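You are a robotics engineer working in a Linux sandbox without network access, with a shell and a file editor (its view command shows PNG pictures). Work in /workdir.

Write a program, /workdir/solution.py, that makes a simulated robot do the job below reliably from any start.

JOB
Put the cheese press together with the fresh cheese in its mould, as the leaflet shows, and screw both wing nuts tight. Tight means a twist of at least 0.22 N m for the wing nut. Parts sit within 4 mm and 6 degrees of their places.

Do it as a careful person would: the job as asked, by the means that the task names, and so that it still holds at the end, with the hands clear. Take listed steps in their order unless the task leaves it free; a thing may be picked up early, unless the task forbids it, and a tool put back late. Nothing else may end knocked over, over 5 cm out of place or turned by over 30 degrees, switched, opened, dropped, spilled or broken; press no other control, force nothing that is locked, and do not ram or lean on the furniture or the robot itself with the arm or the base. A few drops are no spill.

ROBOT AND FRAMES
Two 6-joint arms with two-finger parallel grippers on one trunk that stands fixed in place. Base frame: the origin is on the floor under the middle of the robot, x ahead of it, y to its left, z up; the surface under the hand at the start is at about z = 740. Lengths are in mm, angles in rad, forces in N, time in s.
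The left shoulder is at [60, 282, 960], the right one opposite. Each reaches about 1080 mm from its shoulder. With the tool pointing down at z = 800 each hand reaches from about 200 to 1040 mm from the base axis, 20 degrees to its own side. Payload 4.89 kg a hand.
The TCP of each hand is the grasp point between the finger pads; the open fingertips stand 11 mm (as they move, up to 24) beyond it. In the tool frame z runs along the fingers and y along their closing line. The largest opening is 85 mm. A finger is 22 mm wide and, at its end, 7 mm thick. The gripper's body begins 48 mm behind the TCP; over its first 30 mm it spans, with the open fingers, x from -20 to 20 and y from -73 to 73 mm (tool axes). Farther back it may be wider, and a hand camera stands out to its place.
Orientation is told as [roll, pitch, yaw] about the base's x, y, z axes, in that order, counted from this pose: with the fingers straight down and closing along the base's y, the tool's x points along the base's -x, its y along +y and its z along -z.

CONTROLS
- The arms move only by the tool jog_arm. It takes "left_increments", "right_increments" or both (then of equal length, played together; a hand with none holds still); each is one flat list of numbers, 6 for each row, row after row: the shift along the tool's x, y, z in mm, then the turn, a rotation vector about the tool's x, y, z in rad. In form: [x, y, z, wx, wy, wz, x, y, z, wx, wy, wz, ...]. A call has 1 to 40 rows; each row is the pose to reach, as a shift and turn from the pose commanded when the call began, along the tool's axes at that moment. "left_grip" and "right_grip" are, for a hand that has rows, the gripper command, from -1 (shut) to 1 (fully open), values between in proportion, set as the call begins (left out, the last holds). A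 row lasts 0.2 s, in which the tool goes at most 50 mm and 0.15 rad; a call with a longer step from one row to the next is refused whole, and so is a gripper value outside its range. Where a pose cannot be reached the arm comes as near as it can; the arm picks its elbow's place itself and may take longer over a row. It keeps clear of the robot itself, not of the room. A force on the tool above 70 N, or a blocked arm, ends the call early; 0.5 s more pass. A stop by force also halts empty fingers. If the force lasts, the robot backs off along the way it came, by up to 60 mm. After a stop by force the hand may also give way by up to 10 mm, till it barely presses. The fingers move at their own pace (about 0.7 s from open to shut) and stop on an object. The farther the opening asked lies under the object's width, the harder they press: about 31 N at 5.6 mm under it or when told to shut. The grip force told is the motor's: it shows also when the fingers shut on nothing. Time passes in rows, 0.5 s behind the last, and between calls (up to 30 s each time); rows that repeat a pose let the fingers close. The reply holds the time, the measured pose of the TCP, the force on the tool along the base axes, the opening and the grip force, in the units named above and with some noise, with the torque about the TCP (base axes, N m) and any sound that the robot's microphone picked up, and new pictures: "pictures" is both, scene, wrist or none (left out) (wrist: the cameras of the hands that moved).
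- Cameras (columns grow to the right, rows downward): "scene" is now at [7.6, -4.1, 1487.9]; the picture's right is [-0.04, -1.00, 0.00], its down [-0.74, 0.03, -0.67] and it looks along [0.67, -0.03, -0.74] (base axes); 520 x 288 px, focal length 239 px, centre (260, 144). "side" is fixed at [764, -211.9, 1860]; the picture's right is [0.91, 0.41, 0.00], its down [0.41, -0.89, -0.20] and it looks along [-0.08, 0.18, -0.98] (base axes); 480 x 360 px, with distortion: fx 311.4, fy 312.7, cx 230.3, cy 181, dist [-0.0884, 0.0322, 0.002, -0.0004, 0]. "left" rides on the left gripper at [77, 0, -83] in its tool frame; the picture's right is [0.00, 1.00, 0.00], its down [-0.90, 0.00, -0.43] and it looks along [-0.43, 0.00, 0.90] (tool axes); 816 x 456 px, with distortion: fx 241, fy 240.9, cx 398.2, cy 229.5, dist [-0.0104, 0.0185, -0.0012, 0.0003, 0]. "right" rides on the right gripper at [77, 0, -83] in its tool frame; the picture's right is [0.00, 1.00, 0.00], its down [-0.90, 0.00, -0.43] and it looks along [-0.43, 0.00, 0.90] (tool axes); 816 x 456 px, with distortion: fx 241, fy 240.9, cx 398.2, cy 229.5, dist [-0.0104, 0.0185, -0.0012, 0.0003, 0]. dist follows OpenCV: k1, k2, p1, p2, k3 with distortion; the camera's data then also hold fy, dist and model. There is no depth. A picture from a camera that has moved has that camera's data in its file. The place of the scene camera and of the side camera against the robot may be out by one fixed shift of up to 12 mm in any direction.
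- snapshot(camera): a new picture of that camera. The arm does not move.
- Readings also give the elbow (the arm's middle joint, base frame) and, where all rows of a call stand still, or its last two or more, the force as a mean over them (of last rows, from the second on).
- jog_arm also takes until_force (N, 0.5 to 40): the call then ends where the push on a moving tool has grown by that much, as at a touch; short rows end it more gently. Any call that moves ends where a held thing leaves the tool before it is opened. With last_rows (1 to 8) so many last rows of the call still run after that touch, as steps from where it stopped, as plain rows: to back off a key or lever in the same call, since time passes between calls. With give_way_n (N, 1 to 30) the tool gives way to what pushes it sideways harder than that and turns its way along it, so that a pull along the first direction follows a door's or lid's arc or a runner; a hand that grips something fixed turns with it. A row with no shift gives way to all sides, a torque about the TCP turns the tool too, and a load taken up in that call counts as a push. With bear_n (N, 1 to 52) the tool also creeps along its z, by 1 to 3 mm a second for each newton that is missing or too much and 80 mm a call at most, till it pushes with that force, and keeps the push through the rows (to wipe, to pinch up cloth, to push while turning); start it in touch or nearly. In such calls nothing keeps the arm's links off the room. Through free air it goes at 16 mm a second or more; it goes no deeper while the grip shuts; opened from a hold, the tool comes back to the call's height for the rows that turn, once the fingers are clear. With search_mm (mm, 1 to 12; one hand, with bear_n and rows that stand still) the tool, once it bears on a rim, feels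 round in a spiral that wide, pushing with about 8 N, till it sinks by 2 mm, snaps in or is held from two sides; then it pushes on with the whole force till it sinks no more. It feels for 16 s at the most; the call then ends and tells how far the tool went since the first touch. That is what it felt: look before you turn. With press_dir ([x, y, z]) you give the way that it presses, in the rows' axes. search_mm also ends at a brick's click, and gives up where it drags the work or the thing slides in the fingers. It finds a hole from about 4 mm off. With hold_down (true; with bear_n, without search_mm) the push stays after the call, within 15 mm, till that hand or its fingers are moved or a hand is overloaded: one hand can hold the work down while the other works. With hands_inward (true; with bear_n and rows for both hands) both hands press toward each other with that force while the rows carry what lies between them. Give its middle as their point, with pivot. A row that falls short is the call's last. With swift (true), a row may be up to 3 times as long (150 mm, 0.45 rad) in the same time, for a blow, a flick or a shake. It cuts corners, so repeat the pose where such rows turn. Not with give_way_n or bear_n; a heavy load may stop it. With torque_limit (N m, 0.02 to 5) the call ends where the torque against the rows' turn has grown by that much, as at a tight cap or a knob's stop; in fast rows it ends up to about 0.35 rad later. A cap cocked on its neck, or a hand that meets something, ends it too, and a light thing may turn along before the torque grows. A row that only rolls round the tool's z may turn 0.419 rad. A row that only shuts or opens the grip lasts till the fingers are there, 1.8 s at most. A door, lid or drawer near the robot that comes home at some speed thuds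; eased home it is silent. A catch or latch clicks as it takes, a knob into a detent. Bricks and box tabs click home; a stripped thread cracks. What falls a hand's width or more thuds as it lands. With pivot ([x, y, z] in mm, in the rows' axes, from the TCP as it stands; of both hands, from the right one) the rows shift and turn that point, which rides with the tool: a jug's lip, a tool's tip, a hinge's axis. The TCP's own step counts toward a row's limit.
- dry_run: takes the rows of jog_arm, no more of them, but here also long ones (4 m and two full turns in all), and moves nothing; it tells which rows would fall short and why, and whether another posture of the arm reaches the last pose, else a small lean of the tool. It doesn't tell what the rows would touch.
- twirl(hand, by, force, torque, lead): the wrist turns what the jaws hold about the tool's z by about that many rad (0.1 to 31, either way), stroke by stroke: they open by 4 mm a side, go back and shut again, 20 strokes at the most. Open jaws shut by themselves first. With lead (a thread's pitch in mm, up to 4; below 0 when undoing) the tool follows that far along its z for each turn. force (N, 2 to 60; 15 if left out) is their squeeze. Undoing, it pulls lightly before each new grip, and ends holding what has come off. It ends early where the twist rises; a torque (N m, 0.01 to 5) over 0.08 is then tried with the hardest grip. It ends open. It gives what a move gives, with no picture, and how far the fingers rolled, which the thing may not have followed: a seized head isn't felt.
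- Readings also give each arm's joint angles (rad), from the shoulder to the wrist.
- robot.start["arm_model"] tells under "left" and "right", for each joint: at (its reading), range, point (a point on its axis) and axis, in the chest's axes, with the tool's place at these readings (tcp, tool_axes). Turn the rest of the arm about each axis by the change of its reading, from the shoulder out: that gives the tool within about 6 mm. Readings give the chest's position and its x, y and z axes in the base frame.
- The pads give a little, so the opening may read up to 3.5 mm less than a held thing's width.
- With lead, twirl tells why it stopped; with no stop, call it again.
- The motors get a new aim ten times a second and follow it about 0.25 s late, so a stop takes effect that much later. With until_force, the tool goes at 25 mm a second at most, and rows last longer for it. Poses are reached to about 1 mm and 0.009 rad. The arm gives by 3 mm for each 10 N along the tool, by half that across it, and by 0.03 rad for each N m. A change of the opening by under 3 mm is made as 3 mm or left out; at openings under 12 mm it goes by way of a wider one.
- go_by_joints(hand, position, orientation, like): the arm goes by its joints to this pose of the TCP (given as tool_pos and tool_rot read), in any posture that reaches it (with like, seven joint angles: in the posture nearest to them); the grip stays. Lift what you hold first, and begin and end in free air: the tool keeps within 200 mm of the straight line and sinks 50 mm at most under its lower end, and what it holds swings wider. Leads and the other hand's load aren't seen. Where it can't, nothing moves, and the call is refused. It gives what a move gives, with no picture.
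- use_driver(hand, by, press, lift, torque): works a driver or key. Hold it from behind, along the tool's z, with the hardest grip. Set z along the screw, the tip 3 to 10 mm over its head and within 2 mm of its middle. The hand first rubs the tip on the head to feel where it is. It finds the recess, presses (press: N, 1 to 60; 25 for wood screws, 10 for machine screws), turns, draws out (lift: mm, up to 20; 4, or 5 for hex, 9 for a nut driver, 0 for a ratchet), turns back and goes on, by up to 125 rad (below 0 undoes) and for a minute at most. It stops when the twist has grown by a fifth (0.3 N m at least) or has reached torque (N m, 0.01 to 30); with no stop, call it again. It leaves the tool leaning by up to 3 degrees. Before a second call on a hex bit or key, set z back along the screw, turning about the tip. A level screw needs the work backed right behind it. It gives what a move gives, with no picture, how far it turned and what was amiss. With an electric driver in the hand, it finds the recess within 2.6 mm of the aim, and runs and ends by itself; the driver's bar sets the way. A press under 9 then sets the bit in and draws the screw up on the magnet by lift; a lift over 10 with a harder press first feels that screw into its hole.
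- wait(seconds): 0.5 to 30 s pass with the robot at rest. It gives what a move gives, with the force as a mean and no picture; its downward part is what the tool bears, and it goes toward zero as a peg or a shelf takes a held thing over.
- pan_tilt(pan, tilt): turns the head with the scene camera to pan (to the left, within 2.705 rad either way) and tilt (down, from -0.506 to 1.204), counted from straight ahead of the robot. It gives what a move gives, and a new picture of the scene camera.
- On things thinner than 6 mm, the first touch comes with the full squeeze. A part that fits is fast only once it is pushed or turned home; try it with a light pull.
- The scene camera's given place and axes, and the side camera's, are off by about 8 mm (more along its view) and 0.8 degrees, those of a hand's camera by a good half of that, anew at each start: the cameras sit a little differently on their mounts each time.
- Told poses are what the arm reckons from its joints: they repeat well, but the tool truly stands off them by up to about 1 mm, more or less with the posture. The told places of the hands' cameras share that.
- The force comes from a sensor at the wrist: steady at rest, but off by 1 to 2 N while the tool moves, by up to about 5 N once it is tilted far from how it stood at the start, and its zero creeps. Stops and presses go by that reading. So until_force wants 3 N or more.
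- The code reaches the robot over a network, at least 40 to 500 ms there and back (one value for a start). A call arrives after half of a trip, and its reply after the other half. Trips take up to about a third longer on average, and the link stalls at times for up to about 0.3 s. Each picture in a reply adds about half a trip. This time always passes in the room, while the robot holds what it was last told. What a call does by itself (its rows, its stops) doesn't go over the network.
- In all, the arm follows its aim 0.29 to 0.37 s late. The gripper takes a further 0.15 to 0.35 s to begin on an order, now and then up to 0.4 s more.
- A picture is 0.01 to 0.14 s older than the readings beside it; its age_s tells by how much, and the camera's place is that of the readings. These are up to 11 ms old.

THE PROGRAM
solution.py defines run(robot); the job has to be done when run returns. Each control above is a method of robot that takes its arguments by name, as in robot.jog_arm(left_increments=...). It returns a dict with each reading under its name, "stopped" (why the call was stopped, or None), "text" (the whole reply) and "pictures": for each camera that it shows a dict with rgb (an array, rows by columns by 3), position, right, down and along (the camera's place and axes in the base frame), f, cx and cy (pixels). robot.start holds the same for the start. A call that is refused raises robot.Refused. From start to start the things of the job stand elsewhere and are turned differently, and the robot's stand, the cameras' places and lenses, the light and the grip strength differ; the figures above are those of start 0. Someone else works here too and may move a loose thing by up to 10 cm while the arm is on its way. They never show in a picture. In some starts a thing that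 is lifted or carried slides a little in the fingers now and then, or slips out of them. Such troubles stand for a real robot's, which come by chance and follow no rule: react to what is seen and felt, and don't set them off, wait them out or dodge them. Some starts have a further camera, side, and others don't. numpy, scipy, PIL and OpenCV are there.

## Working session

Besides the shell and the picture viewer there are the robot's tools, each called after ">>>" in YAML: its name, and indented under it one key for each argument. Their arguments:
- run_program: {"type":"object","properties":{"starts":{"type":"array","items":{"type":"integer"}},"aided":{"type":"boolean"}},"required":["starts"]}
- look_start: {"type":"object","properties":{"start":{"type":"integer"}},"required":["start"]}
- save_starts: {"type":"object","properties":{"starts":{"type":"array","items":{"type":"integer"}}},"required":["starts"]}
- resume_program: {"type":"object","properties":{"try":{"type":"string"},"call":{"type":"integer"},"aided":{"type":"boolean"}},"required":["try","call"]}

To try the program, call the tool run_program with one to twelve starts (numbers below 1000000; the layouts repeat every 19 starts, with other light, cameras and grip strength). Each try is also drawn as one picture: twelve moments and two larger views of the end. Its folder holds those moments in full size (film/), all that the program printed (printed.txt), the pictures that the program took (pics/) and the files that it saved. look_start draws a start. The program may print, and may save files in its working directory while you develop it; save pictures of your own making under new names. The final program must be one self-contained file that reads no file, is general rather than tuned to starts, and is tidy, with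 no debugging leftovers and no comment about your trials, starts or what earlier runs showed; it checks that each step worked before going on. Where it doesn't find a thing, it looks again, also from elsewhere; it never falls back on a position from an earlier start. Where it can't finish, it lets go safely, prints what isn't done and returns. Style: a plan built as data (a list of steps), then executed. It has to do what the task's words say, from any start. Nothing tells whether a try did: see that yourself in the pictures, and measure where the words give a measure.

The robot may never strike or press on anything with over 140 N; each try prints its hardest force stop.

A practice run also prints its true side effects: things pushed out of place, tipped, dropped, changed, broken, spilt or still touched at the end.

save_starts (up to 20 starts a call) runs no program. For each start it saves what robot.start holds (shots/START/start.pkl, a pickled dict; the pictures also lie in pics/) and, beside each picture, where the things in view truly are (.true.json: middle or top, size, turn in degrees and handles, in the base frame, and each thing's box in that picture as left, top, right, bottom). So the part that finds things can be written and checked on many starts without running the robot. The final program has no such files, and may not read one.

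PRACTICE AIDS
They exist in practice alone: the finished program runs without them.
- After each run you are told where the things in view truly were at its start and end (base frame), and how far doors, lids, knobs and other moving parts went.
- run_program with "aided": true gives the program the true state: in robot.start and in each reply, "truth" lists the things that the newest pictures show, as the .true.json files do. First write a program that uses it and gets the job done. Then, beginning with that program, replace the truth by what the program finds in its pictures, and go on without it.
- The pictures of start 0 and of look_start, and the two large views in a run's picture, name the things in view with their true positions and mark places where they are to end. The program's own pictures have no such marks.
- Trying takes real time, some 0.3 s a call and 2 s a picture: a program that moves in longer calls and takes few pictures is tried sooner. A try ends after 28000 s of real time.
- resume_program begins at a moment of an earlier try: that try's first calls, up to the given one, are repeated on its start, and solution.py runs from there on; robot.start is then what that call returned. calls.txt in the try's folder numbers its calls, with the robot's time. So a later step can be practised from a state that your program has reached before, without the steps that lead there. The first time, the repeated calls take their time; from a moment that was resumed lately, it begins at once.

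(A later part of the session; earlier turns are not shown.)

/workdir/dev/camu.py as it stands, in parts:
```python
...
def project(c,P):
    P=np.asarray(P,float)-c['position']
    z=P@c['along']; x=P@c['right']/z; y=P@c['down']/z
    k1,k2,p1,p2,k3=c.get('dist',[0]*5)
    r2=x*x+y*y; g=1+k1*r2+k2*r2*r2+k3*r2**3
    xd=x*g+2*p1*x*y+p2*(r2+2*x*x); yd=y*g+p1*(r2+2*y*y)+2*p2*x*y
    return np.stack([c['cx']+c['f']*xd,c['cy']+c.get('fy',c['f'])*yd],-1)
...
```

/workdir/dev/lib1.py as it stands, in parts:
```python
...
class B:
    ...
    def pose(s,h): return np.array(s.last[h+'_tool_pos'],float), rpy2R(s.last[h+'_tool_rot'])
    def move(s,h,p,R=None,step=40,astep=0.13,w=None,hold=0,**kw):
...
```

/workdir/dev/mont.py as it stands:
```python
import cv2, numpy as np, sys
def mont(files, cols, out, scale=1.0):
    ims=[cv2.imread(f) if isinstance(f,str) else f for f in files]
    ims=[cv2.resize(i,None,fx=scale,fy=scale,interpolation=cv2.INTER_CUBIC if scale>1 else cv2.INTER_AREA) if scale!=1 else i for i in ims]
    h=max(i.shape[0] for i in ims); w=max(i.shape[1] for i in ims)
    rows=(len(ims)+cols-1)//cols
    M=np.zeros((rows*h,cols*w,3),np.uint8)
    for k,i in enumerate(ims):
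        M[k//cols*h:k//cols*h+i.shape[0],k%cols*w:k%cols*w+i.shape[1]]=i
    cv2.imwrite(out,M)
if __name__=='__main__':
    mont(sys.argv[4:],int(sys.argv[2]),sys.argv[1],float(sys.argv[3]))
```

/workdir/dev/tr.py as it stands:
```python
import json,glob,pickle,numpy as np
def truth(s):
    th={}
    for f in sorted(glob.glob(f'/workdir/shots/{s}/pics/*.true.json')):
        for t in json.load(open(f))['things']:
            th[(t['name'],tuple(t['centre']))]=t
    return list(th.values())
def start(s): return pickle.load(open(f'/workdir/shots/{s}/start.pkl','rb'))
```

```bash
cd /workdir
cd dev; python -c "
from tr import *
import json
print(json.load(open('/workdir/shots/0/pics/000_scene.true.json')).keys())
print(truth(0)[0]); print(truth(0)[-1]); print(set(t['name'] for s in range(19) for t in truth(s)))
s=start(3); print(s.keys()); print({k:(list(v.keys())) for k,v in s['pictures'].items()})
for i in range(19):
    s=start(i); print(i,s['left_tool_pos'],s['left_tool_rot'],s['right_tool_pos'],s['right_tool_rot'],s['head pan, tilt'],list(s['pictures']))
print(s['arm_model']['right'])
"
python mont.py /workdir/v/a.png 3 0.85 $(for i in 1 2 3 4 5 6 7 8 9 10 11 12; do echo /workdir/shots/$i/pics/000_scene.png; done)
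```

```text
dict_keys(['time_s', 'things'])
{'name': 'cheese press base', 'centre': [656.0, 26.0, 858.0], 'size': [220.0, 150.0, 237.0], 'yaw': -92.0, 'tilt': 0, 'foot_top_z': [740.0, 977.0], 'box': [198, 130, 262, 210]}
{'name': 'wing nut', 'centre': [636.0, -323.0, 749.0], 'size': [43.0, 19.0, 24.0], 'yaw': -37.0, 'tilt': 90, 'foot_top_z': [740.0, 759.0], 'box': [179, 256, 189, 269]}
{'press spring', 'whey tray', 'pusher block', 'spring spacer', 'cheese mould', 'wing nut', 'press bar', 'fresh cheese', 'brass collar', 'press follower', 'cheese press base', 'mould strainer'}
dict_keys(['stopped', 'text', 'time_s', 'left_tool_pos', 'left_tool_rot', 'left_force', 'left_torque', 'left_gripper_width', 'left_grip_force', 'left_joint angles', 'left_elbow', 'right_tool_pos', 'right_tool_rot', 'right_force', 'right_torque', 'right_gripper_width', 'right_grip_force', 'right_joint angles', 'right_elbow', 'chest position', 'chest axes', 'head pan, tilt', 'pictures', 'arm_model'])
{'scene': ['position', 'right', 'down', 'along', 'f', 'cx', 'cy', 'age_s', 'rgb'], 'right': ['position', 'right', 'down', 'along', 'f', 'cx', 'cy', 'fy', 'dist', 'model', 'age_s', 'rgb'], 'left': ['position', 'right', 'down', 'along', 'f', 'cx', 'cy', 'fy', 'dist', 'model', 'age_s', 'rgb'], 'side': ['position', 'right', 'down', 'along', 'f', 'cx', 'cy', 'fy', 'dist', 'model', 'age_s', 'rgb']}
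0 [698.5, 284.7, 1005.4] [0.001, 0.0, 0.0] [570.9, -244.8, 1042.6] [0.0, 0.001, 0.0] [-0.044, 0.84] ['scene', 'right', 'left', 'side']
1 [559.7, -22.7, 1076.0] [0.0, 0.0, 0.0] [374.7, -416.3, 1056.2] [0.0, 0.0, 0.0] [-0.215, 0.848] ['scene', 'right', 'left', 'side']
2 [662.8, 197.7, 1010.9] [0.0, 0.0, 0.0] [435.4, -353.0, 1006.5] [0.002, -0.002, -0.002] [-0.042, 0.777] ['scene', 'right', 'left', 'side']
3 [638.5, 76.0, 998.7] [0.0, 0.0, 0.0] [466.6, -310.6, 1032.9] [0.0, 0.0, 0.0] [0.051, 0.812] ['scene', 'right', 'left', 'side']
4 [583.1, 256.6, 1010.6] [0.0, -0.002, 0.0] [514.4, -222.6, 1065.0] [0.0, 0.0, -0.001] [0.009, 0.801] ['scene', 'right', 'left', 'side']
5 [560.4, 8.6, 1044.0] [0.0, 0.0, 0.0] [631.5, -474.2, 1008.2] [0.002, 0.0, -0.002] [-0.222, 0.852] ['scene', 'right', 'left', 'side']
6 [666.4, 277.1, 1019.4] [0.0, 0.0, -0.002] [658.9, -379.3, 1026.0] [-0.003, -0.003, 0.002] [-0.03, 0.799] ['scene', 'right', 'left', 'side']
7 [558.8, -42.2, 1045.1] [0.0, 0.0, 0.0] [455.2, -587.0, 1023.0] [0.0, 0.0, 0.002] [-0.325, 0.827] ['scene', 'right', 'left', 'side']
8 [643.5, 65.0, 1003.7] [0.0, 0.0, 0.0] [624.4, -433.9, 1096.0] [0.0, 0.0, 0.0] [-0.209, 0.834] ['scene', 'right', 'left', 'side']
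9 [555.6, 71.8, 1041.2] [0.0, 0.002, 0.0] [506.5, -346.0, 1093.2] [0.002, 0.0, 0.0] [-0.244, 0.805] ['scene', 'right', 'left', 'side']
10 [559.1, 37.2, 1050.8] [0.0, 0.0, 0.0] [561.3, -432.7, 1080.1] [0.0, -0.003, -0.002] [-0.154, 0.827] ['scene', 'right', 'left', 'side']
11 [692.9, 304.0, 1001.1] [0.0, 0.002, 0.0] [527.8, -317.5, 1007.7] [0.0, -0.002, 0.002] [-0.098, 0.777] ['scene', 'right', 'left', 'side']
12 [566.5, 190.9, 1049.4] [0.0, 0.0, 0.0] [583.2, -346.3, 1004.7] [0.0, 0.0, 0.0] [-0.04, 0.789] ['scene', 'right', 'left', 'side']
13 [587.3, 187.3, 1088.2] [0.0, 0.0, 0.0] [486.4, -278.5, 1043.9] [0.0, 0.0, 0.0] [-0.054, 0.841] ['scene', 'right', 'left', 'side']
14 [606.8, 264.3, 1010.7] [0.0, 0.0, 0.0] [594.0, -333.7, 1054.1] [0.0, 0.0, -0.002] [-0.089, 0.833] ['scene', 'right', 'left', 'side']
15 [595.3, 221.1, 1099.6] [0.0, 0.0, 0.0] [678.9, -265.8, 1032.1] [0.0, 0.0, -0.002] [0.08, 0.813] ['scene', 'right', 'left', 'side']
16 [549.4, 112.1, 1096.3] [0.0, 0.0, 0.0] [624.0, -363.8, 1053.8] [-0.002, 0.0, 0.0] [-0.014, 0.794] ['scene', 'right', 'left', 'side']
17 [682.0, 428.9, 1014.8] [0.0, 0.0, 0.002] [647.5, -259.4, 1032.3] [0.0, 0.002, 0.0] [0.052, 0.829] ['scene', 'right', 'left', 'side']
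18 [657.4, 275.0, 999.5] [0.0, 0.0, 0.0] [672.9, -329.6, 1053.8] [0.0, 0.0, 0.0] [-0.03, 0.84] ['scene', 'right', 'left', 'side']
{'at': [-0.07121, 0.28554, 0.0, 1.46992, 1.75545, 1.5708, -0.07226], 'range': [[-2.96706, 2.96706], [-1.65806, 1.95477], [0.0, 0.0], [0.03491, 2.86234], [-1.15192, 4.76475], [-2.96706, 2.96706], [-3.05433, 3.05433]], 'point': [[60.0, -420.0, 0.0], [69.8, -282.4, 0.0], [69.8, -282.4, 0.0], [179.9, -421.5, 407.8], [564.3, -448.9, 335.8], [573.3, -322.3, 335.8], [673.0, -329.4, 235.8]], 'axis': [[0.0, 0.0, 1.0], [0.0711, 0.9975, 0.0], [0.0, 0.0, 0.0], [0.0711, 0.9975, 0.0], [-0.0711, -0.9975, 0.0], [-0.9975, 0.0711, 0.0001], [-0.0001, 0.0001, -1.0]], 'slides': [False, False, False, False, False, False, False], 'tcp': [673.0, -329.3, 93.7], 'tool_axes': [[-1.0, -0.0011, 0.0001], [-0.0011, 1.0, 0.0001], [-0.0001, 0.0001, -1.0]]}
```

View /workdir/v/a.png

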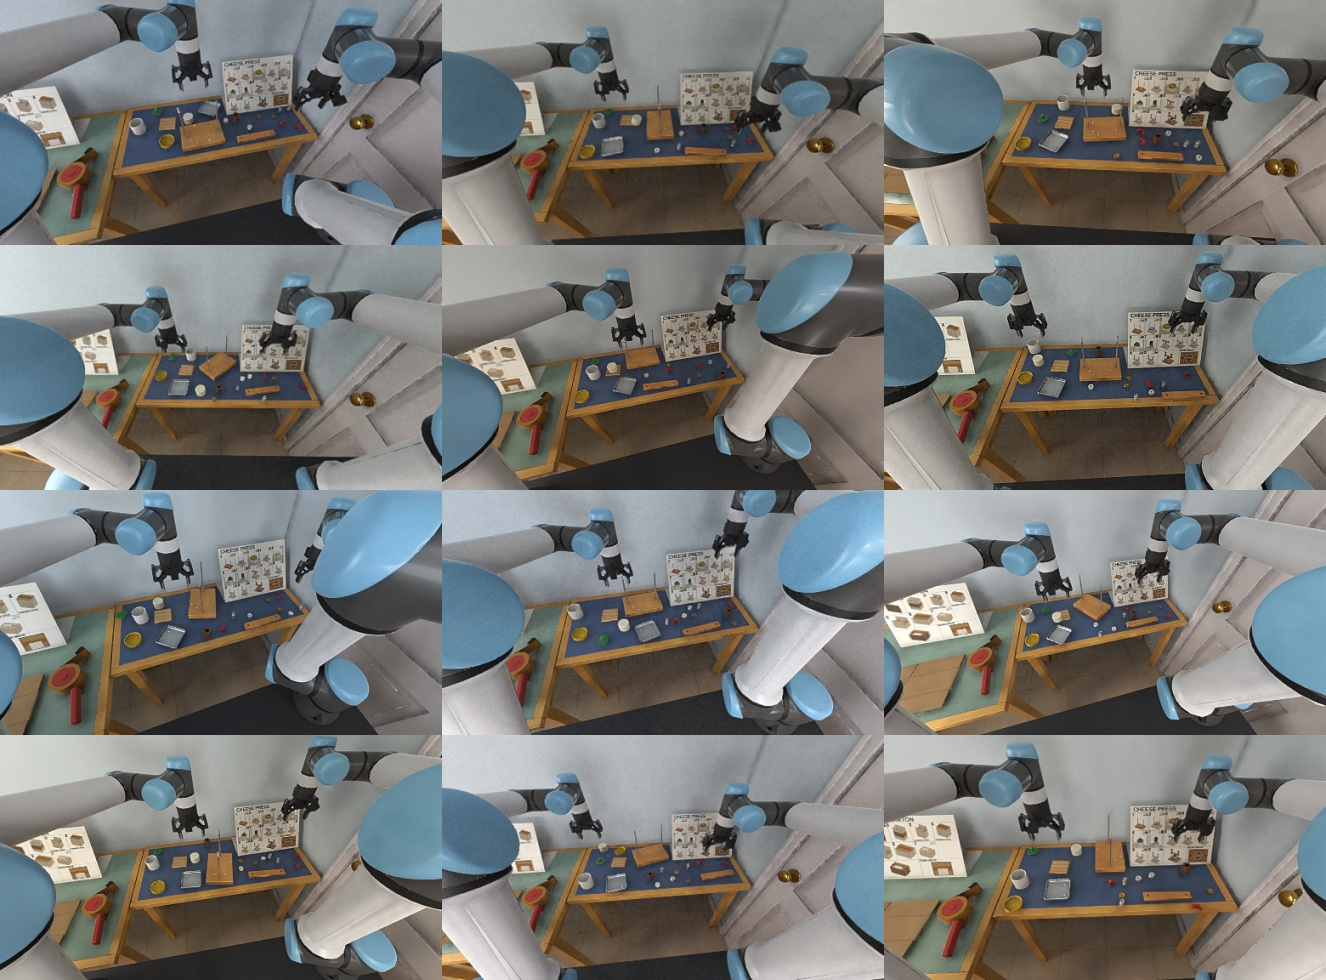

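```bash
mkdir -p /workdir/src; cd /workdir/src; cat > a_geom.py <<'EOF'
"""Puts the cheese press together round the fresh cheese and screws both wing nuts tight.

Lengths are in mm, angles in rad, forces in N; places are in the robot's base frame unless a name says otherwise.
"""
import itertools
import math
from dataclasses import dataclass, field, replace

import cv2
import numpy as np
from scipy.optimize import least_squares
from scipy.spatial.transform import Rotation

PI = math.pi
rad = math.radians
UP = np.array([0.0, 0.0, 1.0])
TOOL_DOWN = np.diag([-1.0, 1.0, -1.0])
HANDS = ("left", "right")


class Trouble(Exception):
    """A step did not work out; it may be tried again."""


# ---------------------------------------------------------------- poses

def vec(*values):
    return np.array(values, float)


def unit(v):
    return v / np.maximum(np.linalg.norm(v, axis=-1, keepdims=True), 1e-12)


def wrap(angle, period=2 * PI):
    return (angle + period / 2) % period - period / 2


def heading(angle):
    return vec(math.cos(angle), math.sin(angle), 0)


def turn(rotvec):
    return Rotation.from_rotvec(rotvec).as_matrix()


def rotvec(matrix):
    return Rotation.from_matrix(matrix).as_rotvec()


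@dataclass(frozen=True)
class Pose:
    """A place p and axes R (the columns); `a @ b` chains poses and `a(points)` carries points along."""
    p: np.ndarray
    R: np.ndarray = field(default_factory=lambda: np.eye(3))

    def __matmul__(self, other):
        return Pose(self.p + self.R @ other.p, self.R @ other.R)

    def __call__(self, points):
        return np.asarray(points, float) @ self.R.T + self.p

    @property
    def inv(self):
        return Pose(-self.R.T @ self.p, self.R.T)

    @property
    def yaw(self):
        return math.atan2(self.R[1, 0], self.R[0, 0])

    @property
    def lean(self):
        return math.acos(np.clip(self.R[2, 2], -1, 1))

    def moved(self, shift):
        return Pose(self.p + shift, self.R)


def flat_pose(x, y, z, yaw=0.0):
    return Pose(vec(x, y, z), turn(UP * yaw))


def tool_axes(yaw, tilt):
    """Fingers down, the camera's side toward `yaw`, then leant about the closing line (over 0: camera on top)."""
    yaw, tilt = np.broadcast_arrays(yaw, tilt)
    return Rotation.from_euler("ZY", np.stack([yaw, tilt], -1)).as_matrix() @ TOOL_DOWN


def tool_pose(q):
    """The pose of a stance q = (x, y, z, yaw, tilt)."""
    return Pose(np.array(q[:3], float), tool_axes(q[3], q[4]))
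EOF
cat > /workdir/dev/t1.py <<'EOF'
import sys; sys.path.insert(0,'/workdir/dev')
exec(open('/workdir/src/a_geom.py').read())
from tr import *; from mont import mont
from camu import project
MAT=(196.5,490.5)
def ortho(c,T,half,mm,z=740):
    xs=np.arange(-half[0],half[0]+.1,mm); ys=np.arange(-half[1],half[1]+.1,mm)
    P=np.stack([*np.meshgrid(-xs,-ys,indexing='ij'),np.zeros((len(xs),len(ys)))],-1)
    W=T(P); W[...,2]=z
    m=project(c,W).astype(np.float32)
    return cv2.remap(c['rgb'],m[...,0],m[...,1],cv2.INTER_LINEAR)
def find(c):
    best=(-1,)
    mm=4
    k=np.zeros((2*56+1,2*129+1),np.float32); X,Y=np.meshgrid(np.arange(-56,57)*mm,np.arange(-129,130)*mm,indexing='ij')
    d=np.maximum(abs(X)-MAT[0],abs(Y)-MAT[1]); k[(d<0)&(d>-20)]=1; k[(d>0)&(d<20)]=-1; k[k>0]/=(k>0).sum(); k[k<0]/=(k<0).sum()
    for a in np.radians(np.arange(-25,25.1,.5)):
        T=flat_pose(650,-50,740,a); o=ortho(c,T,(460,800),mm).astype(np.float32)+8
        f=np.clip(np.log(o[...,2]/o[...,0]),-.8,.6)
        s=cv2.matchTemplate(f,k,cv2.TM_CCORR); _,v,_,(j,i)=cv2.minMaxLoc(s)
        if v>best[0]: best=(v,T@flat_pose(460-(i+56)*mm,800-(j+129)*mm,0))
    return best
ims=[];out={}
for s in range(19):
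    c={k:(np.array(v) if k in('position','right','down','along') else v) for k,v in start(s)['pictures']['scene'].items()}
    v,T=find(c); out[s]=(*T.p[:2],T.yaw); print(s,round(v,2),T.p.round(),round(math.degrees(T.yaw),1),'shoulder in table',T.inv(vec(60,-420,0))[:2].round())
    o=ortho(c,T,(300,620),3.)[:,:,::-1].copy()
    for P in [(29.5,-88.5),(29.5,-515.5),(196.5,490.5),(-196.5,490.5),(-196.5,-490.5)]:
        cv2.circle(o,(int((620-P[1])/3),int((300-P[0])/3)),2,(0,0,255),-1)
    ims.append(o)
pickle.dump(out,open('/workdir/dev/tables.pkl','wb'))
mont(ims[:18],3,'/workdir/v/a.png')
EOF
cd /workdir/dev; time python t1.py
```

```text
0 0.58 [674.  -6. 740.] -0.5 shoulder in table [-611. -419.]
1 0.56 [ 666. -114.  740.] 0.0 shoulder in table [-606. -306.]
2 0.4 [722. -65. 740.] 1.0 shoulder in table [-668. -344.]
3 0.54 [670.  -2. 740.] 0.0 shoulder in table [-610. -418.]
4 0.51 [678. -30. 740.] 0.5 shoulder in table [-621. -385.]
5 0.5 [ 659. -118.  740.] 0.5 shoulder in table [-601. -297.]
6 0.51 [726. -41. 740.] 1.0 shoulder in table [-672. -368.]
7 0.43 [ 693. -190.  740.] -0.5 shoulder in table [-631. -235.]
8 0.49 [ 673. -122.  740.] -0.5 shoulder in table [-611. -303.]
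9 0.46 [ 726. -170.  740.] 0.0 shoulder in table [-666. -250.]
10 0.55 [ 660. -134.  740.] 1.5 shoulder in table [-607. -270.]
11 0.45 [714. -51. 740.] -0.5 shoulder in table [-651. -375.]
12 0.51 [658. -70. 740.] 0.0 shoulder in table [-598. -350.]
13 0.49 [682. -18. 740.] 0.0 shoulder in table [-622. -402.]
14 0.55 [674.   2. 740.] -0.5 shoulder in table [-611. -427.]
15 0.53 [669.  10. 740.] 0.5 shoulder in table [-613. -425.]
16 0.53 [670. -62. 740.] -0.5 shoulder in table [-607. -363.]
17 0.45 [666. -10. 740.] 0.5 shoulder in table [-609. -405.]
18 0.52 [658.  -2. 740.] 0.5 shoulder in table [-601. -413.]
real	0m17.343s
user	0m12.162s
sys	0m5.245s
```

View /workdir/v/a.png

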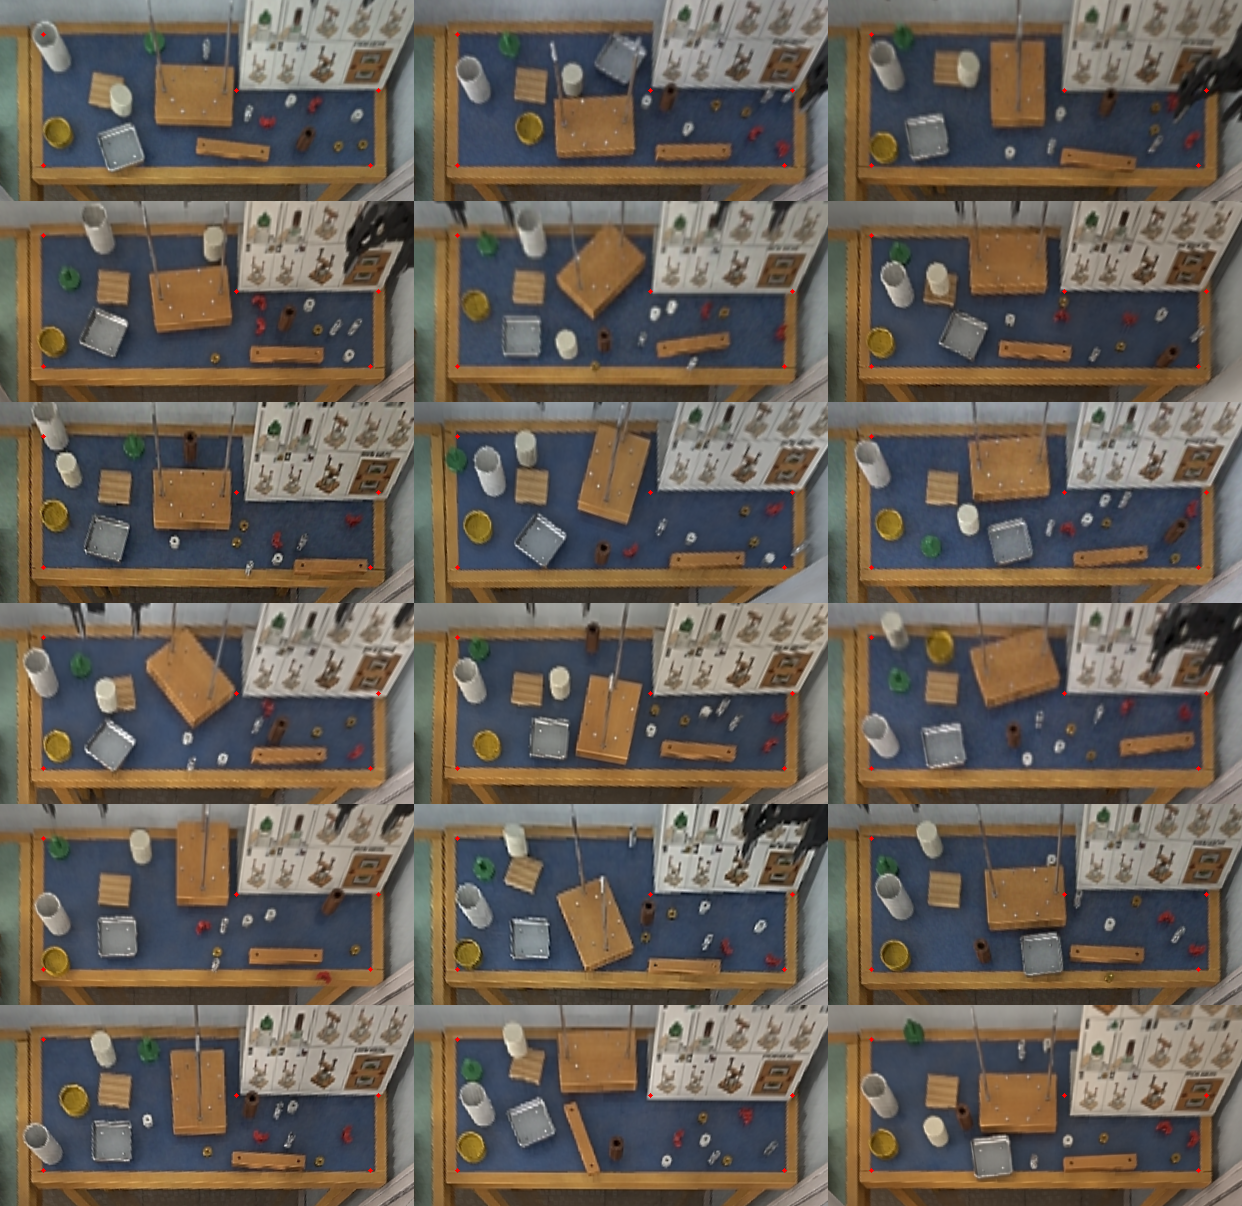

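```bash
cd /workdir
cat dev/ba.py; grep -n "cal" runs/005_start0/solution.py | cut -c1-260; ls runs/005_start0/pics | head -5; cat runs/005_start0/pics/$(ls runs/005_start0/pics | grep json | tail -1)
```

```text
import pickle,cv2,numpy as np,itertools
from camu import *
from scipy.optimize import least_squares
from scipy.spatial.transform import Rotation as Rot
R0=np.diag([-1.,1,-1])
def axes(c): 
    M=np.c_[c['right'],c['down'],c['along']]; u,_,v=np.linalg.svd(M); return u@v
def corrected(c,x,y=None):
    M=axes(c); d=dict(c); d['position']=c['position']+M@x[:3]; M=M@Rot.from_rotvec(x[3:6]/1000).as_matrix()
    if y is not None:
        d['position']=d['position']+y[:3]; M=Rot.from_rotvec(y[3:6]/1000).as_matrix()@M
    d['right'],d['down'],d['along']=M.T; return d
def feats(c):
    g=cv2.cvtColor(c['rgb'],cv2.COLOR_RGB2GRAY)
    m=np.full(g.shape,255,np.uint8)
    cv2.fillPoly(m,[np.array([(20,456),(130,335),(280,255),(320,255),(320,380),(470,380),(470,255),(515,255),(670,335),(790,456)])],0)
    k,d=cv2.SIFT_create(contrastThreshold=0.02,enable_precise_upscale=True).detectAndCompute(g,m)
    return np.array([p.pt for p in k]),d
def matches(C):
    F=[feats(c) for c in C]; out=[]
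    for i,j in itertools.combinations(range(len(C)),2):
        if np.linalg.norm(C[i]['position']-C[j]['position'])>300: continue
        mm=cv2.BFMatcher().knnMatch(F[i][1],F[j][1],k=2)
        mm=[a for a,b in mm if a.distance<0.7*b.distance]
        if len(mm)<8: continue
        a=F[i][0][[m.queryIdx for m in mm]]; b=F[j][0][[m.trainIdx for m in mm]]
        ra=ray(C[i],a); rb=ray(C[j],b)
        e,dist=epi(C[i]['position'],ra,C[j]['position'],rb)
        ok=(abs(e)<12)&(dist>60)&(dist<700)
        if ok.sum()>5: out.append((i,j,ra[ok]@axes(C[i]),rb[ok]@axes(C[j])))
    return out
def epi(pa,ra,pb,rb):
    n=np.cross(ra,rb); nn=np.linalg.norm(n,axis=1); b=pb-pa
    ta=np.einsum('ij,ij->i',np.cross(b,rb),n)/nn**2; tb=np.einsum('ij,ij->i',np.cross(b,ra),n)/nn**2
    return (n@b)/nn/np.hypot(ta,tb)*241, np.minimum(ta,tb)
def solve(C,M,free=False):
    def res(x):
        D=[corrected(c,x[:6],x[6+6*k:12+6*k] if free else None) for k,c in enumerate(C)]
        r=[epi(D[i]['position'],a@axes(D[i]).T,D[j]['position'],b@axes(D[j]).T)[0] for i,j,a,b in M]
        if free: r.append(x[6:]*0.3)
        return np.concatenate(r)
    x=np.zeros(6+(6*len(C) if free else 0))
    for fs in(3,1,.3):
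        s=least_squares(res,x,loss='cauchy',f_scale=fs); x=s.x
    return x,s.fun,s.jac
if __name__=='__main__':
    S=pickle.load(open('runs/005_start0/survey0.pkl','rb'))
    np.set_printoptions(precision=2,suppress=True,linewidth=150)
    cal={}
    for h in('right','left'):
        SS=[s for s in S if s['hand']==h and s['tag']!='hand']
        for s in SS[:3]:
            Rt=Rot.from_euler('xyz',s['rot']).as_matrix()@R0; c=s['pic']
            print(Rt.T@(c['position']-s['pos']),Rt.T@c['along']*1000,Rt.T@c['right']*1000)
        C=[s['pic'] for s in SS]; M=matches(C)
        print(h,len(M),sum(len(m[2]) for m in M))
        x,r,J=solve(C,M); print(x,np.median(abs(r)),np.sqrt(np.diag(np.linalg.inv(J.T@J)))*.3); cal[h]=x
        M8=[m for m in M if m[1]<8]
        x,r,J=solve(C,M8); print(x,np.median(abs(r)),len(r))
        x,r,J=solve(C,M,True); print(x[:6],np.median(abs(r))); print(x[6:].reshape(-1,6))
    pickle.dump(cal,open('dev/cal0.pkl','wb'))
48:        b.st('right'); shot('right','cal')
57:        b.move('left',p,down(yaw,t),hold=2); b.st('left'); shot('left','cal')
000_left.json
000_left.png
000_right.json
000_right.png
000_scene.json
{"position": [-37.4, -95.2, 1512.0], "right": [-0.8909, -0.4541, 0.0], "down": [-0.2568, 0.5038, -0.8247], "along": [0.3745, -0.7348, -0.5655], "f": 239.0, "cx": 260.0, "cy": 144.0, "age_s": 0.024}
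```

```bash
cd /workdir/src; cat >> a_geom.py <<'EOF'


def stance_of(pose):
    """The stance nearest to a pose whose closing line is about level."""
    yaw = math.atan2(-pose.R[0, 1], pose.R[1, 1])
    return vec(*pose.p, yaw, math.atan2(-pose.R[:, 2] @ heading(yaw), -pose.R[2, 2]))


def raised(q, height):
    return q + vec(0, 0, height, 0, 0)


def subdivide(stances, step, angle):
    """The stances of a polyline, filled in so that no step is longer or turns more than this."""
    stances = np.asarray(stances, float)
    out = [stances[:1]]
    for a, b in zip(stances, stances[1:]):
        n = math.ceil(max(np.linalg.norm((b - a)[:3]) / step, np.linalg.norm((b - a)[3:]) / angle) - 1e-9)
        out.append(np.linspace(a, b, max(n, 1) + 1)[1:])
    return np.vstack(out)


@dataclass(frozen=True)
class Block:
    """An obstacle: a box whose upright edges may be rounded, up to a cylinder."""
    pose: Pose
    half: np.ndarray
    rounding: float = 0.0

    def distance(self, points):
        q = np.abs(self.pose.inv(points)) - self.half + (self.rounding, self.rounding, 0)
        x, y, z = q[..., 0], q[..., 1], q[..., 2]
        side = np.hypot(np.maximum(x, 0), np.maximum(y, 0)) + np.minimum(np.maximum(x, y), 0) - self.rounding
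        return np.hypot(np.maximum(side, 0), np.maximum(z, 0)) + np.minimum(np.maximum(side, z), 0)

    def at(self, pose):
        return replace(self, pose=pose @ self.pose)


def box(xs, ys, zs):
    limits = np.array([xs, ys, zs], float)
    return Block(Pose(limits.mean(1)), np.ptp(limits, axis=1) / 2)


def drum(radius, zs, x=0.0, y=0.0):
    return replace(box((x - radius, x + radius), (y - radius, y + radius), zs), rounding=radius)


def gaps(centres, radii, blocks, far=80.0):
    """How far each ball is from the nearest block, up to `far`."""
    points = centres.reshape(-1, 3)
    radii = np.broadcast_to(radii, centres.shape[:-1]).ravel()
    gap = np.full(len(points), far)
    x, y, z = (np.ascontiguousarray(c) for c in points.T)
    for block in blocks:
        (cx, cy, cz), (ex, ey, ez) = block.pose.p, np.abs(block.pose.R) @ block.half + far
        near = np.flatnonzero(np.abs(z - cz) < ez + radii)
        near = near[(np.abs(x[near] - cx) < ex + radii[near]) & (np.abs(y[near] - cy) < ey + radii[near])]
        gap[near] = np.minimum(gap[near], block.distance(points[near]) - radii[near])
    return gap.reshape(centres.shape[:-1])
EOF
cat > b_arm.py <<'EOF'


# ---------------------------------------------------------------- the arm's build

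SHOULDER = vec(60, -420, 960)  # of the right arm; the left one is its mirror image
UPPER_ARM, FOREARM, WRIST_LINK, SIDESTEP, WRIST_TO_TCP = 425.0, 392.0, 100.0, 134.0, 242.0
JOINT_RANGE = np.array([(-2.9, 2.9), (-1.6, 1.9), (0.3, 2.8), (-1.1, 4.7), (0.45, 2.7), (-2.98, 2.98)])
PALM = 48.0
FULL_OPENING = 85.0


def fingertip(opening):
    """How far the fingertips stand beyond the TCP; their linkage swings them out as they close."""
    return 11 + 0.94 * (math.sqrt(57.15 ** 2 - (opening / 2 - 5) ** 2) - 43.1)


def hand_balls(opening):
    """Balls (x, y, z, radius) that fill the gripper, its camera and the last joint, in the tool frame."""
    tip, pad = fingertip(opening), opening / 2
    finger = []
    for back in (3.5, 9, 15, 22, 29, 36):
        r = 3.3 + back / 12
        finger += [(x * (11 - r), pad + r, tip - back, r) for x in (-1, 0, 1)]
    knuckle, joint = vec(pad + 8, tip - 45), vec(pad + 23, tip - 51)
    for x in (-11, 11):
        finger += [(x, *(knuckle + s * (vec(13, -77) - knuckle)), 9) for s in (0, 0.3, 0.6)]
    finger += [(x, *joint, 9) for x in (-5, 5)]
    finger += [(0, *(joint + s * (vec(58, -84 + (85 - opening) / 4) - joint)), 14) for s in (0.5, 1)]
    finger += [(0, 18, -68, 20), (0, 40, -80, 18), (-40, 8, -101, 24)]
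    middle = [(0, 0, -68, 20), (0, 0, -95, 40), (0, 0, -125, 40), (52, 0, -105, 20), (80, 0, -100, 23)]
    middle += [(0, 0, z, 44) for z in (-160, -200, -240, -268)]
    return np.vstack([finger, np.array(finger) * (1, -1, 1, 1), middle])


def arm_posture(side, stances):
    """For each stance: the six joint angles, and balls (centres, radii) that fill the arm up to the wrist."""
    flip = -1.0 if side == "left" else 1.0
    mirror = vec(1, flip, 1)
    R = tool_axes(stances[:, 3] * flip, stances[:, 4])
    x, z = R[:, :, 0], R[:, :, 2]
    wrist = stances[:, :3] * mirror - WRIST_TO_TCP * z - SHOULDER
    q1 = np.arctan2(wrist[:, 1], wrist[:, 0]) - np.arcsin(SIDESTEP / np.hypot(*wrist.T[:2]).clip(SIDESTEP))
    out = np.stack([np.cos(q1), np.sin(q1), 0 * q1], -1)
    across = np.cross(UP, out)
    link = unit(np.cross(z, across))
    fore_end = wrist - WRIST_LINK * link - SIDESTEP * across
    ahead, high = (fore_end * out).sum(1), fore_end[:, 2]
    q4 = np.arccos(((ahead ** 2 + high ** 2 - UPPER_ARM ** 2 - FOREARM ** 2) / (2 * UPPER_ARM * FOREARM)).clip(-1, 1))
    q2 = np.arctan2(ahead, high) - np.arctan2(FOREARM * np.sin(q4), UPPER_ARM + FOREARM * np.cos(q4))
    q5 = q2 + q4 + np.arctan2(link[:, 2], (link * out).sum(1))
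    q6 = np.arccos((z * across).sum(1).clip(-1, 1))
    q7 = np.arctan2((x * np.cross(link, z)).sum(1), -(x * link).sum(1))
    elbow = UPPER_ARM * (out * np.sin(q2)[:, None] + UP * np.cos(q2)[:, None])
    balls = [(wrist - d * link, 44) for d in (50, 95, 128)]
    balls += [(fore_end + d * across, 46) for d in (-22, 20, 60, 100)]
    balls += [(elbow + s * (fore_end - elbow) + 7 * across, 44) for s in np.linspace(0.1, 0.9, 9)]
    balls += [(elbow + d * across, 64) for d in (0, 70, 145)]
    balls += [(s * elbow + 138 * across, 58) for s in (0.25, 0.45, 0.65, 0.85)]
    centres = (np.stack([c for c, _ in balls], 1) + SHOULDER) * mirror
    return np.stack([q1, q2, q4, q5, q6, q7], -1), centres, np.array([r for _, r in balls], float)


def within_reach(joints):
    return ((joints > JOINT_RANGE[:, 0]) & (joints < JOINT_RANGE[:, 1])).all(-1)


def wound(side, q):
    """The same stance, with its yaw counted so that the last joint gets there within its range."""
    joints = arm_posture(side, q[None])[0][0]
    near = (joints[0] - joints[5]) * (-1 if side == "left" else 1)
    return vec(*q[:3], near + wrap(q[3] - near), q[4])
EOF
cat > /workdir/dev/t2.py <<'EOF'
import sys; sys.path.insert(0,'/workdir/dev')
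exec(open('/workdir/src/a_geom.py').read()+open('/workdir/src/b_arm.py').read())
from tr import *
np.set_printoptions(precision=3,suppress=True,linewidth=150)
for s in (0,7):
    st=start(s)
    for h in HANDS:
        P=Pose(vec(*st[h+'_tool_pos']),Rotation.from_euler('xyz',st[h+'_tool_rot']).as_matrix()@TOOL_DOWN)
        q=stance_of(P); print(arm_posture(h,q[None])[0],st[h+'_joint angles'])
for q in [vec(522.3,-233.1,809.1,-1.555,.682),vec(510.7,-134.3,764.2,-1.567,.878)]:
    j,c,r=arm_posture('right',q[None]); print(j,stance_of(tool_pose(q)))
    k=np.argmin(c[0,:,1]-r); print(k,c[0,k],r[k],'ymin',c[0,k,1]-r[k], 'knob',(np.linalg.norm(c[0]-vec(328,-535,976),axis=1)-r-27).min())
q=vec(597.2,-185.1,783.0,-.053,.843); B=hand_balls(56); W=tool_pose(q)(B[:,:3])
n=unit(vec(-(1006-740),0,845-688)); print(((W-vec(688,0,740))@n-B[:,3]).min(), B[np.argmin((W-vec(688,0,740))@n-B[:,3])])
EOF
cd /workdir/dev; python t2.py; grep -h -B1 -A2 "blocked" ../runs/0{03,04,05,06,07,08,09,10,11,12,13,14,15}*/printed.txt | cut -c1-200 | head -20
```

```text
[[0.002 0.389 1.455 1.844 1.571 0.002]] [0.002, 0.389, 0.0, 1.454, 1.843, 1.571, 0.002]
[[0.08  0.104 1.72  1.823 1.571 0.08 ]] [0.08, 0.105, 0.0, 1.719, 1.824, 1.571, 0.08]
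[[0.549 0.435 1.285 1.72  1.571 0.549]] [0.548, 0.435, 0.0, 1.285, 1.719, 1.571, 0.55]
[[-0.717 -0.159  2.027  1.868  1.571 -0.719]] [-0.717, -0.159, 0.0, 2.026, 1.869, 1.571, -0.719]
[[-0.218  0.371  2.253  2.438  0.911  1.273]] [ 522.3   -233.1    809.1     -1.555    0.682]
3 [ 395.038 -516.697 1015.443] 46.0 ymin -562.6969594146185 knob 6.905240245113433
[[-0.077  0.612  2.275  2.79   0.697  1.444]] [ 510.7   -134.3    764.2     -1.567    0.878]
3 [ 400.147 -468.37   928.462] 46.0 ymin -514.3703581959064 knob 36.10761092802916
-25.410211089570655 [   0.    0. -268.   44.]
 right 6.6 [695.7, -317.6, 1071.0] [0.003, -1.077, -0.006] F [0.3, -2.2, -0.3] T [0.11, -0.07, 0.17] w 85.2 0.1 q [-0.075, 0.213, 0.0, 2.147, 3.437, 1.504, -0.033]
stopped stopped in row 4 (right hand): the arm was blocked (forearm on something outside); the commanded pose is now the measured one
 right 9.1 [694.3, -368.7, 1069.5] [0.0, -1.078, 0.002] F [1.0, -3.3, -0.6] T [0.18, -0.04, 0.31] w 85.2 0.1 q [-0.201, 0.192, 0.0, 2.18, 3.44, 1.393, -0.098]
stopped stopped in row 3 (right hand): the arm was blocked; the commanded pose is now the measured one
 right 10.6 [689.0, -382.1, 1053.3] [0.0, -1.078, 0.004] F [0.4, -2.3, -0.9] T [0.09, -0.12, 0.19] w 85.2 0.0 q [-0.239, 0.211, 0.0, 2.213, 3.491, 1.358, -0.115]
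 right 12.3 [676.1, -317.0, 990.4] [-0.003, -1.084, 0.004] F [1.0, -2.6, -0.3] T [0.13, -0.01, 0.22] w 85.2 0.1 q [-0.079, 0.368, 0.0, 2.258, 3.711, 1.503, -0.038]
--
   T wing nut [574.0, -189.0, 750.0] 0.0 90 [734.0, 765.0]
  > stopped in row 7 (right hand): the arm was blocked (forearm on something outside); the commanded pose is now the measured one
  > stopped in row 7 (right hand): the arm was blocked; the commanded pose is now the measured one
nut50 r 29.2 [567.3, -189.1, 787.2] [0.005, 0.838, -1.556] F [1.0, -1.6, -1.8] Tz 0.14 w 35.5 0.0
   T wing nut [574.0, -189.0, 750.0] 0.0 90 [734.0, 765.0]
```

```bash
cd /workdir/dev; cat > t3.py <<'EOF'
exec(open('/workdir/src/a_geom.py').read()+open('/workdir/src/b_arm.py').read())
np.set_printoptions(precision=1,suppress=True,linewidth=150)
for q in [vec(694.3,-368.7,1069.5,0,-1.078),vec(689,-382.1,1053.3,0,-1.078),vec(567.3,-189.1,787.2,-1.556,.838),vec(522.3,-233.1,809.1,-1.555,.682)]:
    j,c,r=arm_posture('right',q[None]); k=np.argmin(c[0,:,1]-r); print(k,c[0,k],'ymin',round(c[0,k,1]-r[k]), 'knob',round((np.linalg.norm(c[0]-vec(328,-535,976),axis=1)-r-27).min()))
EOF
python t3.py; python - <<'EOF'
import sys,pickle; sys.path.insert(0,'/workdir/dev')
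import cv2,numpy as np
from mont import mont
S=pickle.load(open('/workdir/runs/005_start0/survey0.pkl','rb'))
print([(s['hand'][0],np.round(s['pos']).tolist(),np.round(s['rot'],1).tolist()) for s in S if s['tag']=='cal'])
L=[s['pic']['rgb'][:,:,::-1] for s in S if s['tag']=='cal']
mont([L[i] for i in (0,2,4,8,10,12)],2,'/workdir/v/a.png',.8)
EOF
```

```text
3 [ 403.  -512.  1096.3] ymin -558 knob 71
3 [ 392.3 -522.5 1080.3] ymin -568 knob 50
3 [ 447.6 -506.8  968.6] ymin -553 knob 50
3 [ 395.  -516.7 1015.4] ymin -563 knob 7
[('r', [561.0, -261.0, 1051.0], [0.0, 0.4, 0.0]), ('r', [560.0, -260.0, 1050.0], [0.0, 0.4, 0.8]), ('r', [560.0, -260.0, 1050.0], [0.0, 0.4, 1.6]), ('r', [560.0, -260.0, 1050.0], [0.0, 0.0, 2.4]), ('r', [559.0, -260.0, 1050.0], [0.0, 0.0, -0.8]), ('r', [560.0, -260.0, 1050.0], [-0.0, 0.4, -1.6]), ('r', [560.0, -259.0, 1050.0], [0.0, 0.0, -2.4]), ('r', [559.0, -259.0, 900.0], [-0.0, -0.0, -0.0]), ('l', [600.0, 280.0, 1050.0], [0.0, 0.4, 0.0]), ('l', [600.0, 281.0, 1050.0], [-0.0, 0.4, 0.8]), ('l', [601.0, 279.0, 1049.0], [0.0, 0.0, 1.6]), ('l', [600.0, 280.0, 1050.0], [0.0, 0.0, -0.0]), ('l', [600.0, 280.0, 1050.0], [0.0, 0.4, -0.8]), ('l', [600.0, 280.0, 1050.0], [-0.0, 0.4, -1.6]), ('l', [600.0, 280.0, 1050.0], [0.0, 0.0, -2.4]), ('l', [600.0, 280.0, 900.0], [0.0, 0.0, 0.0])]
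```

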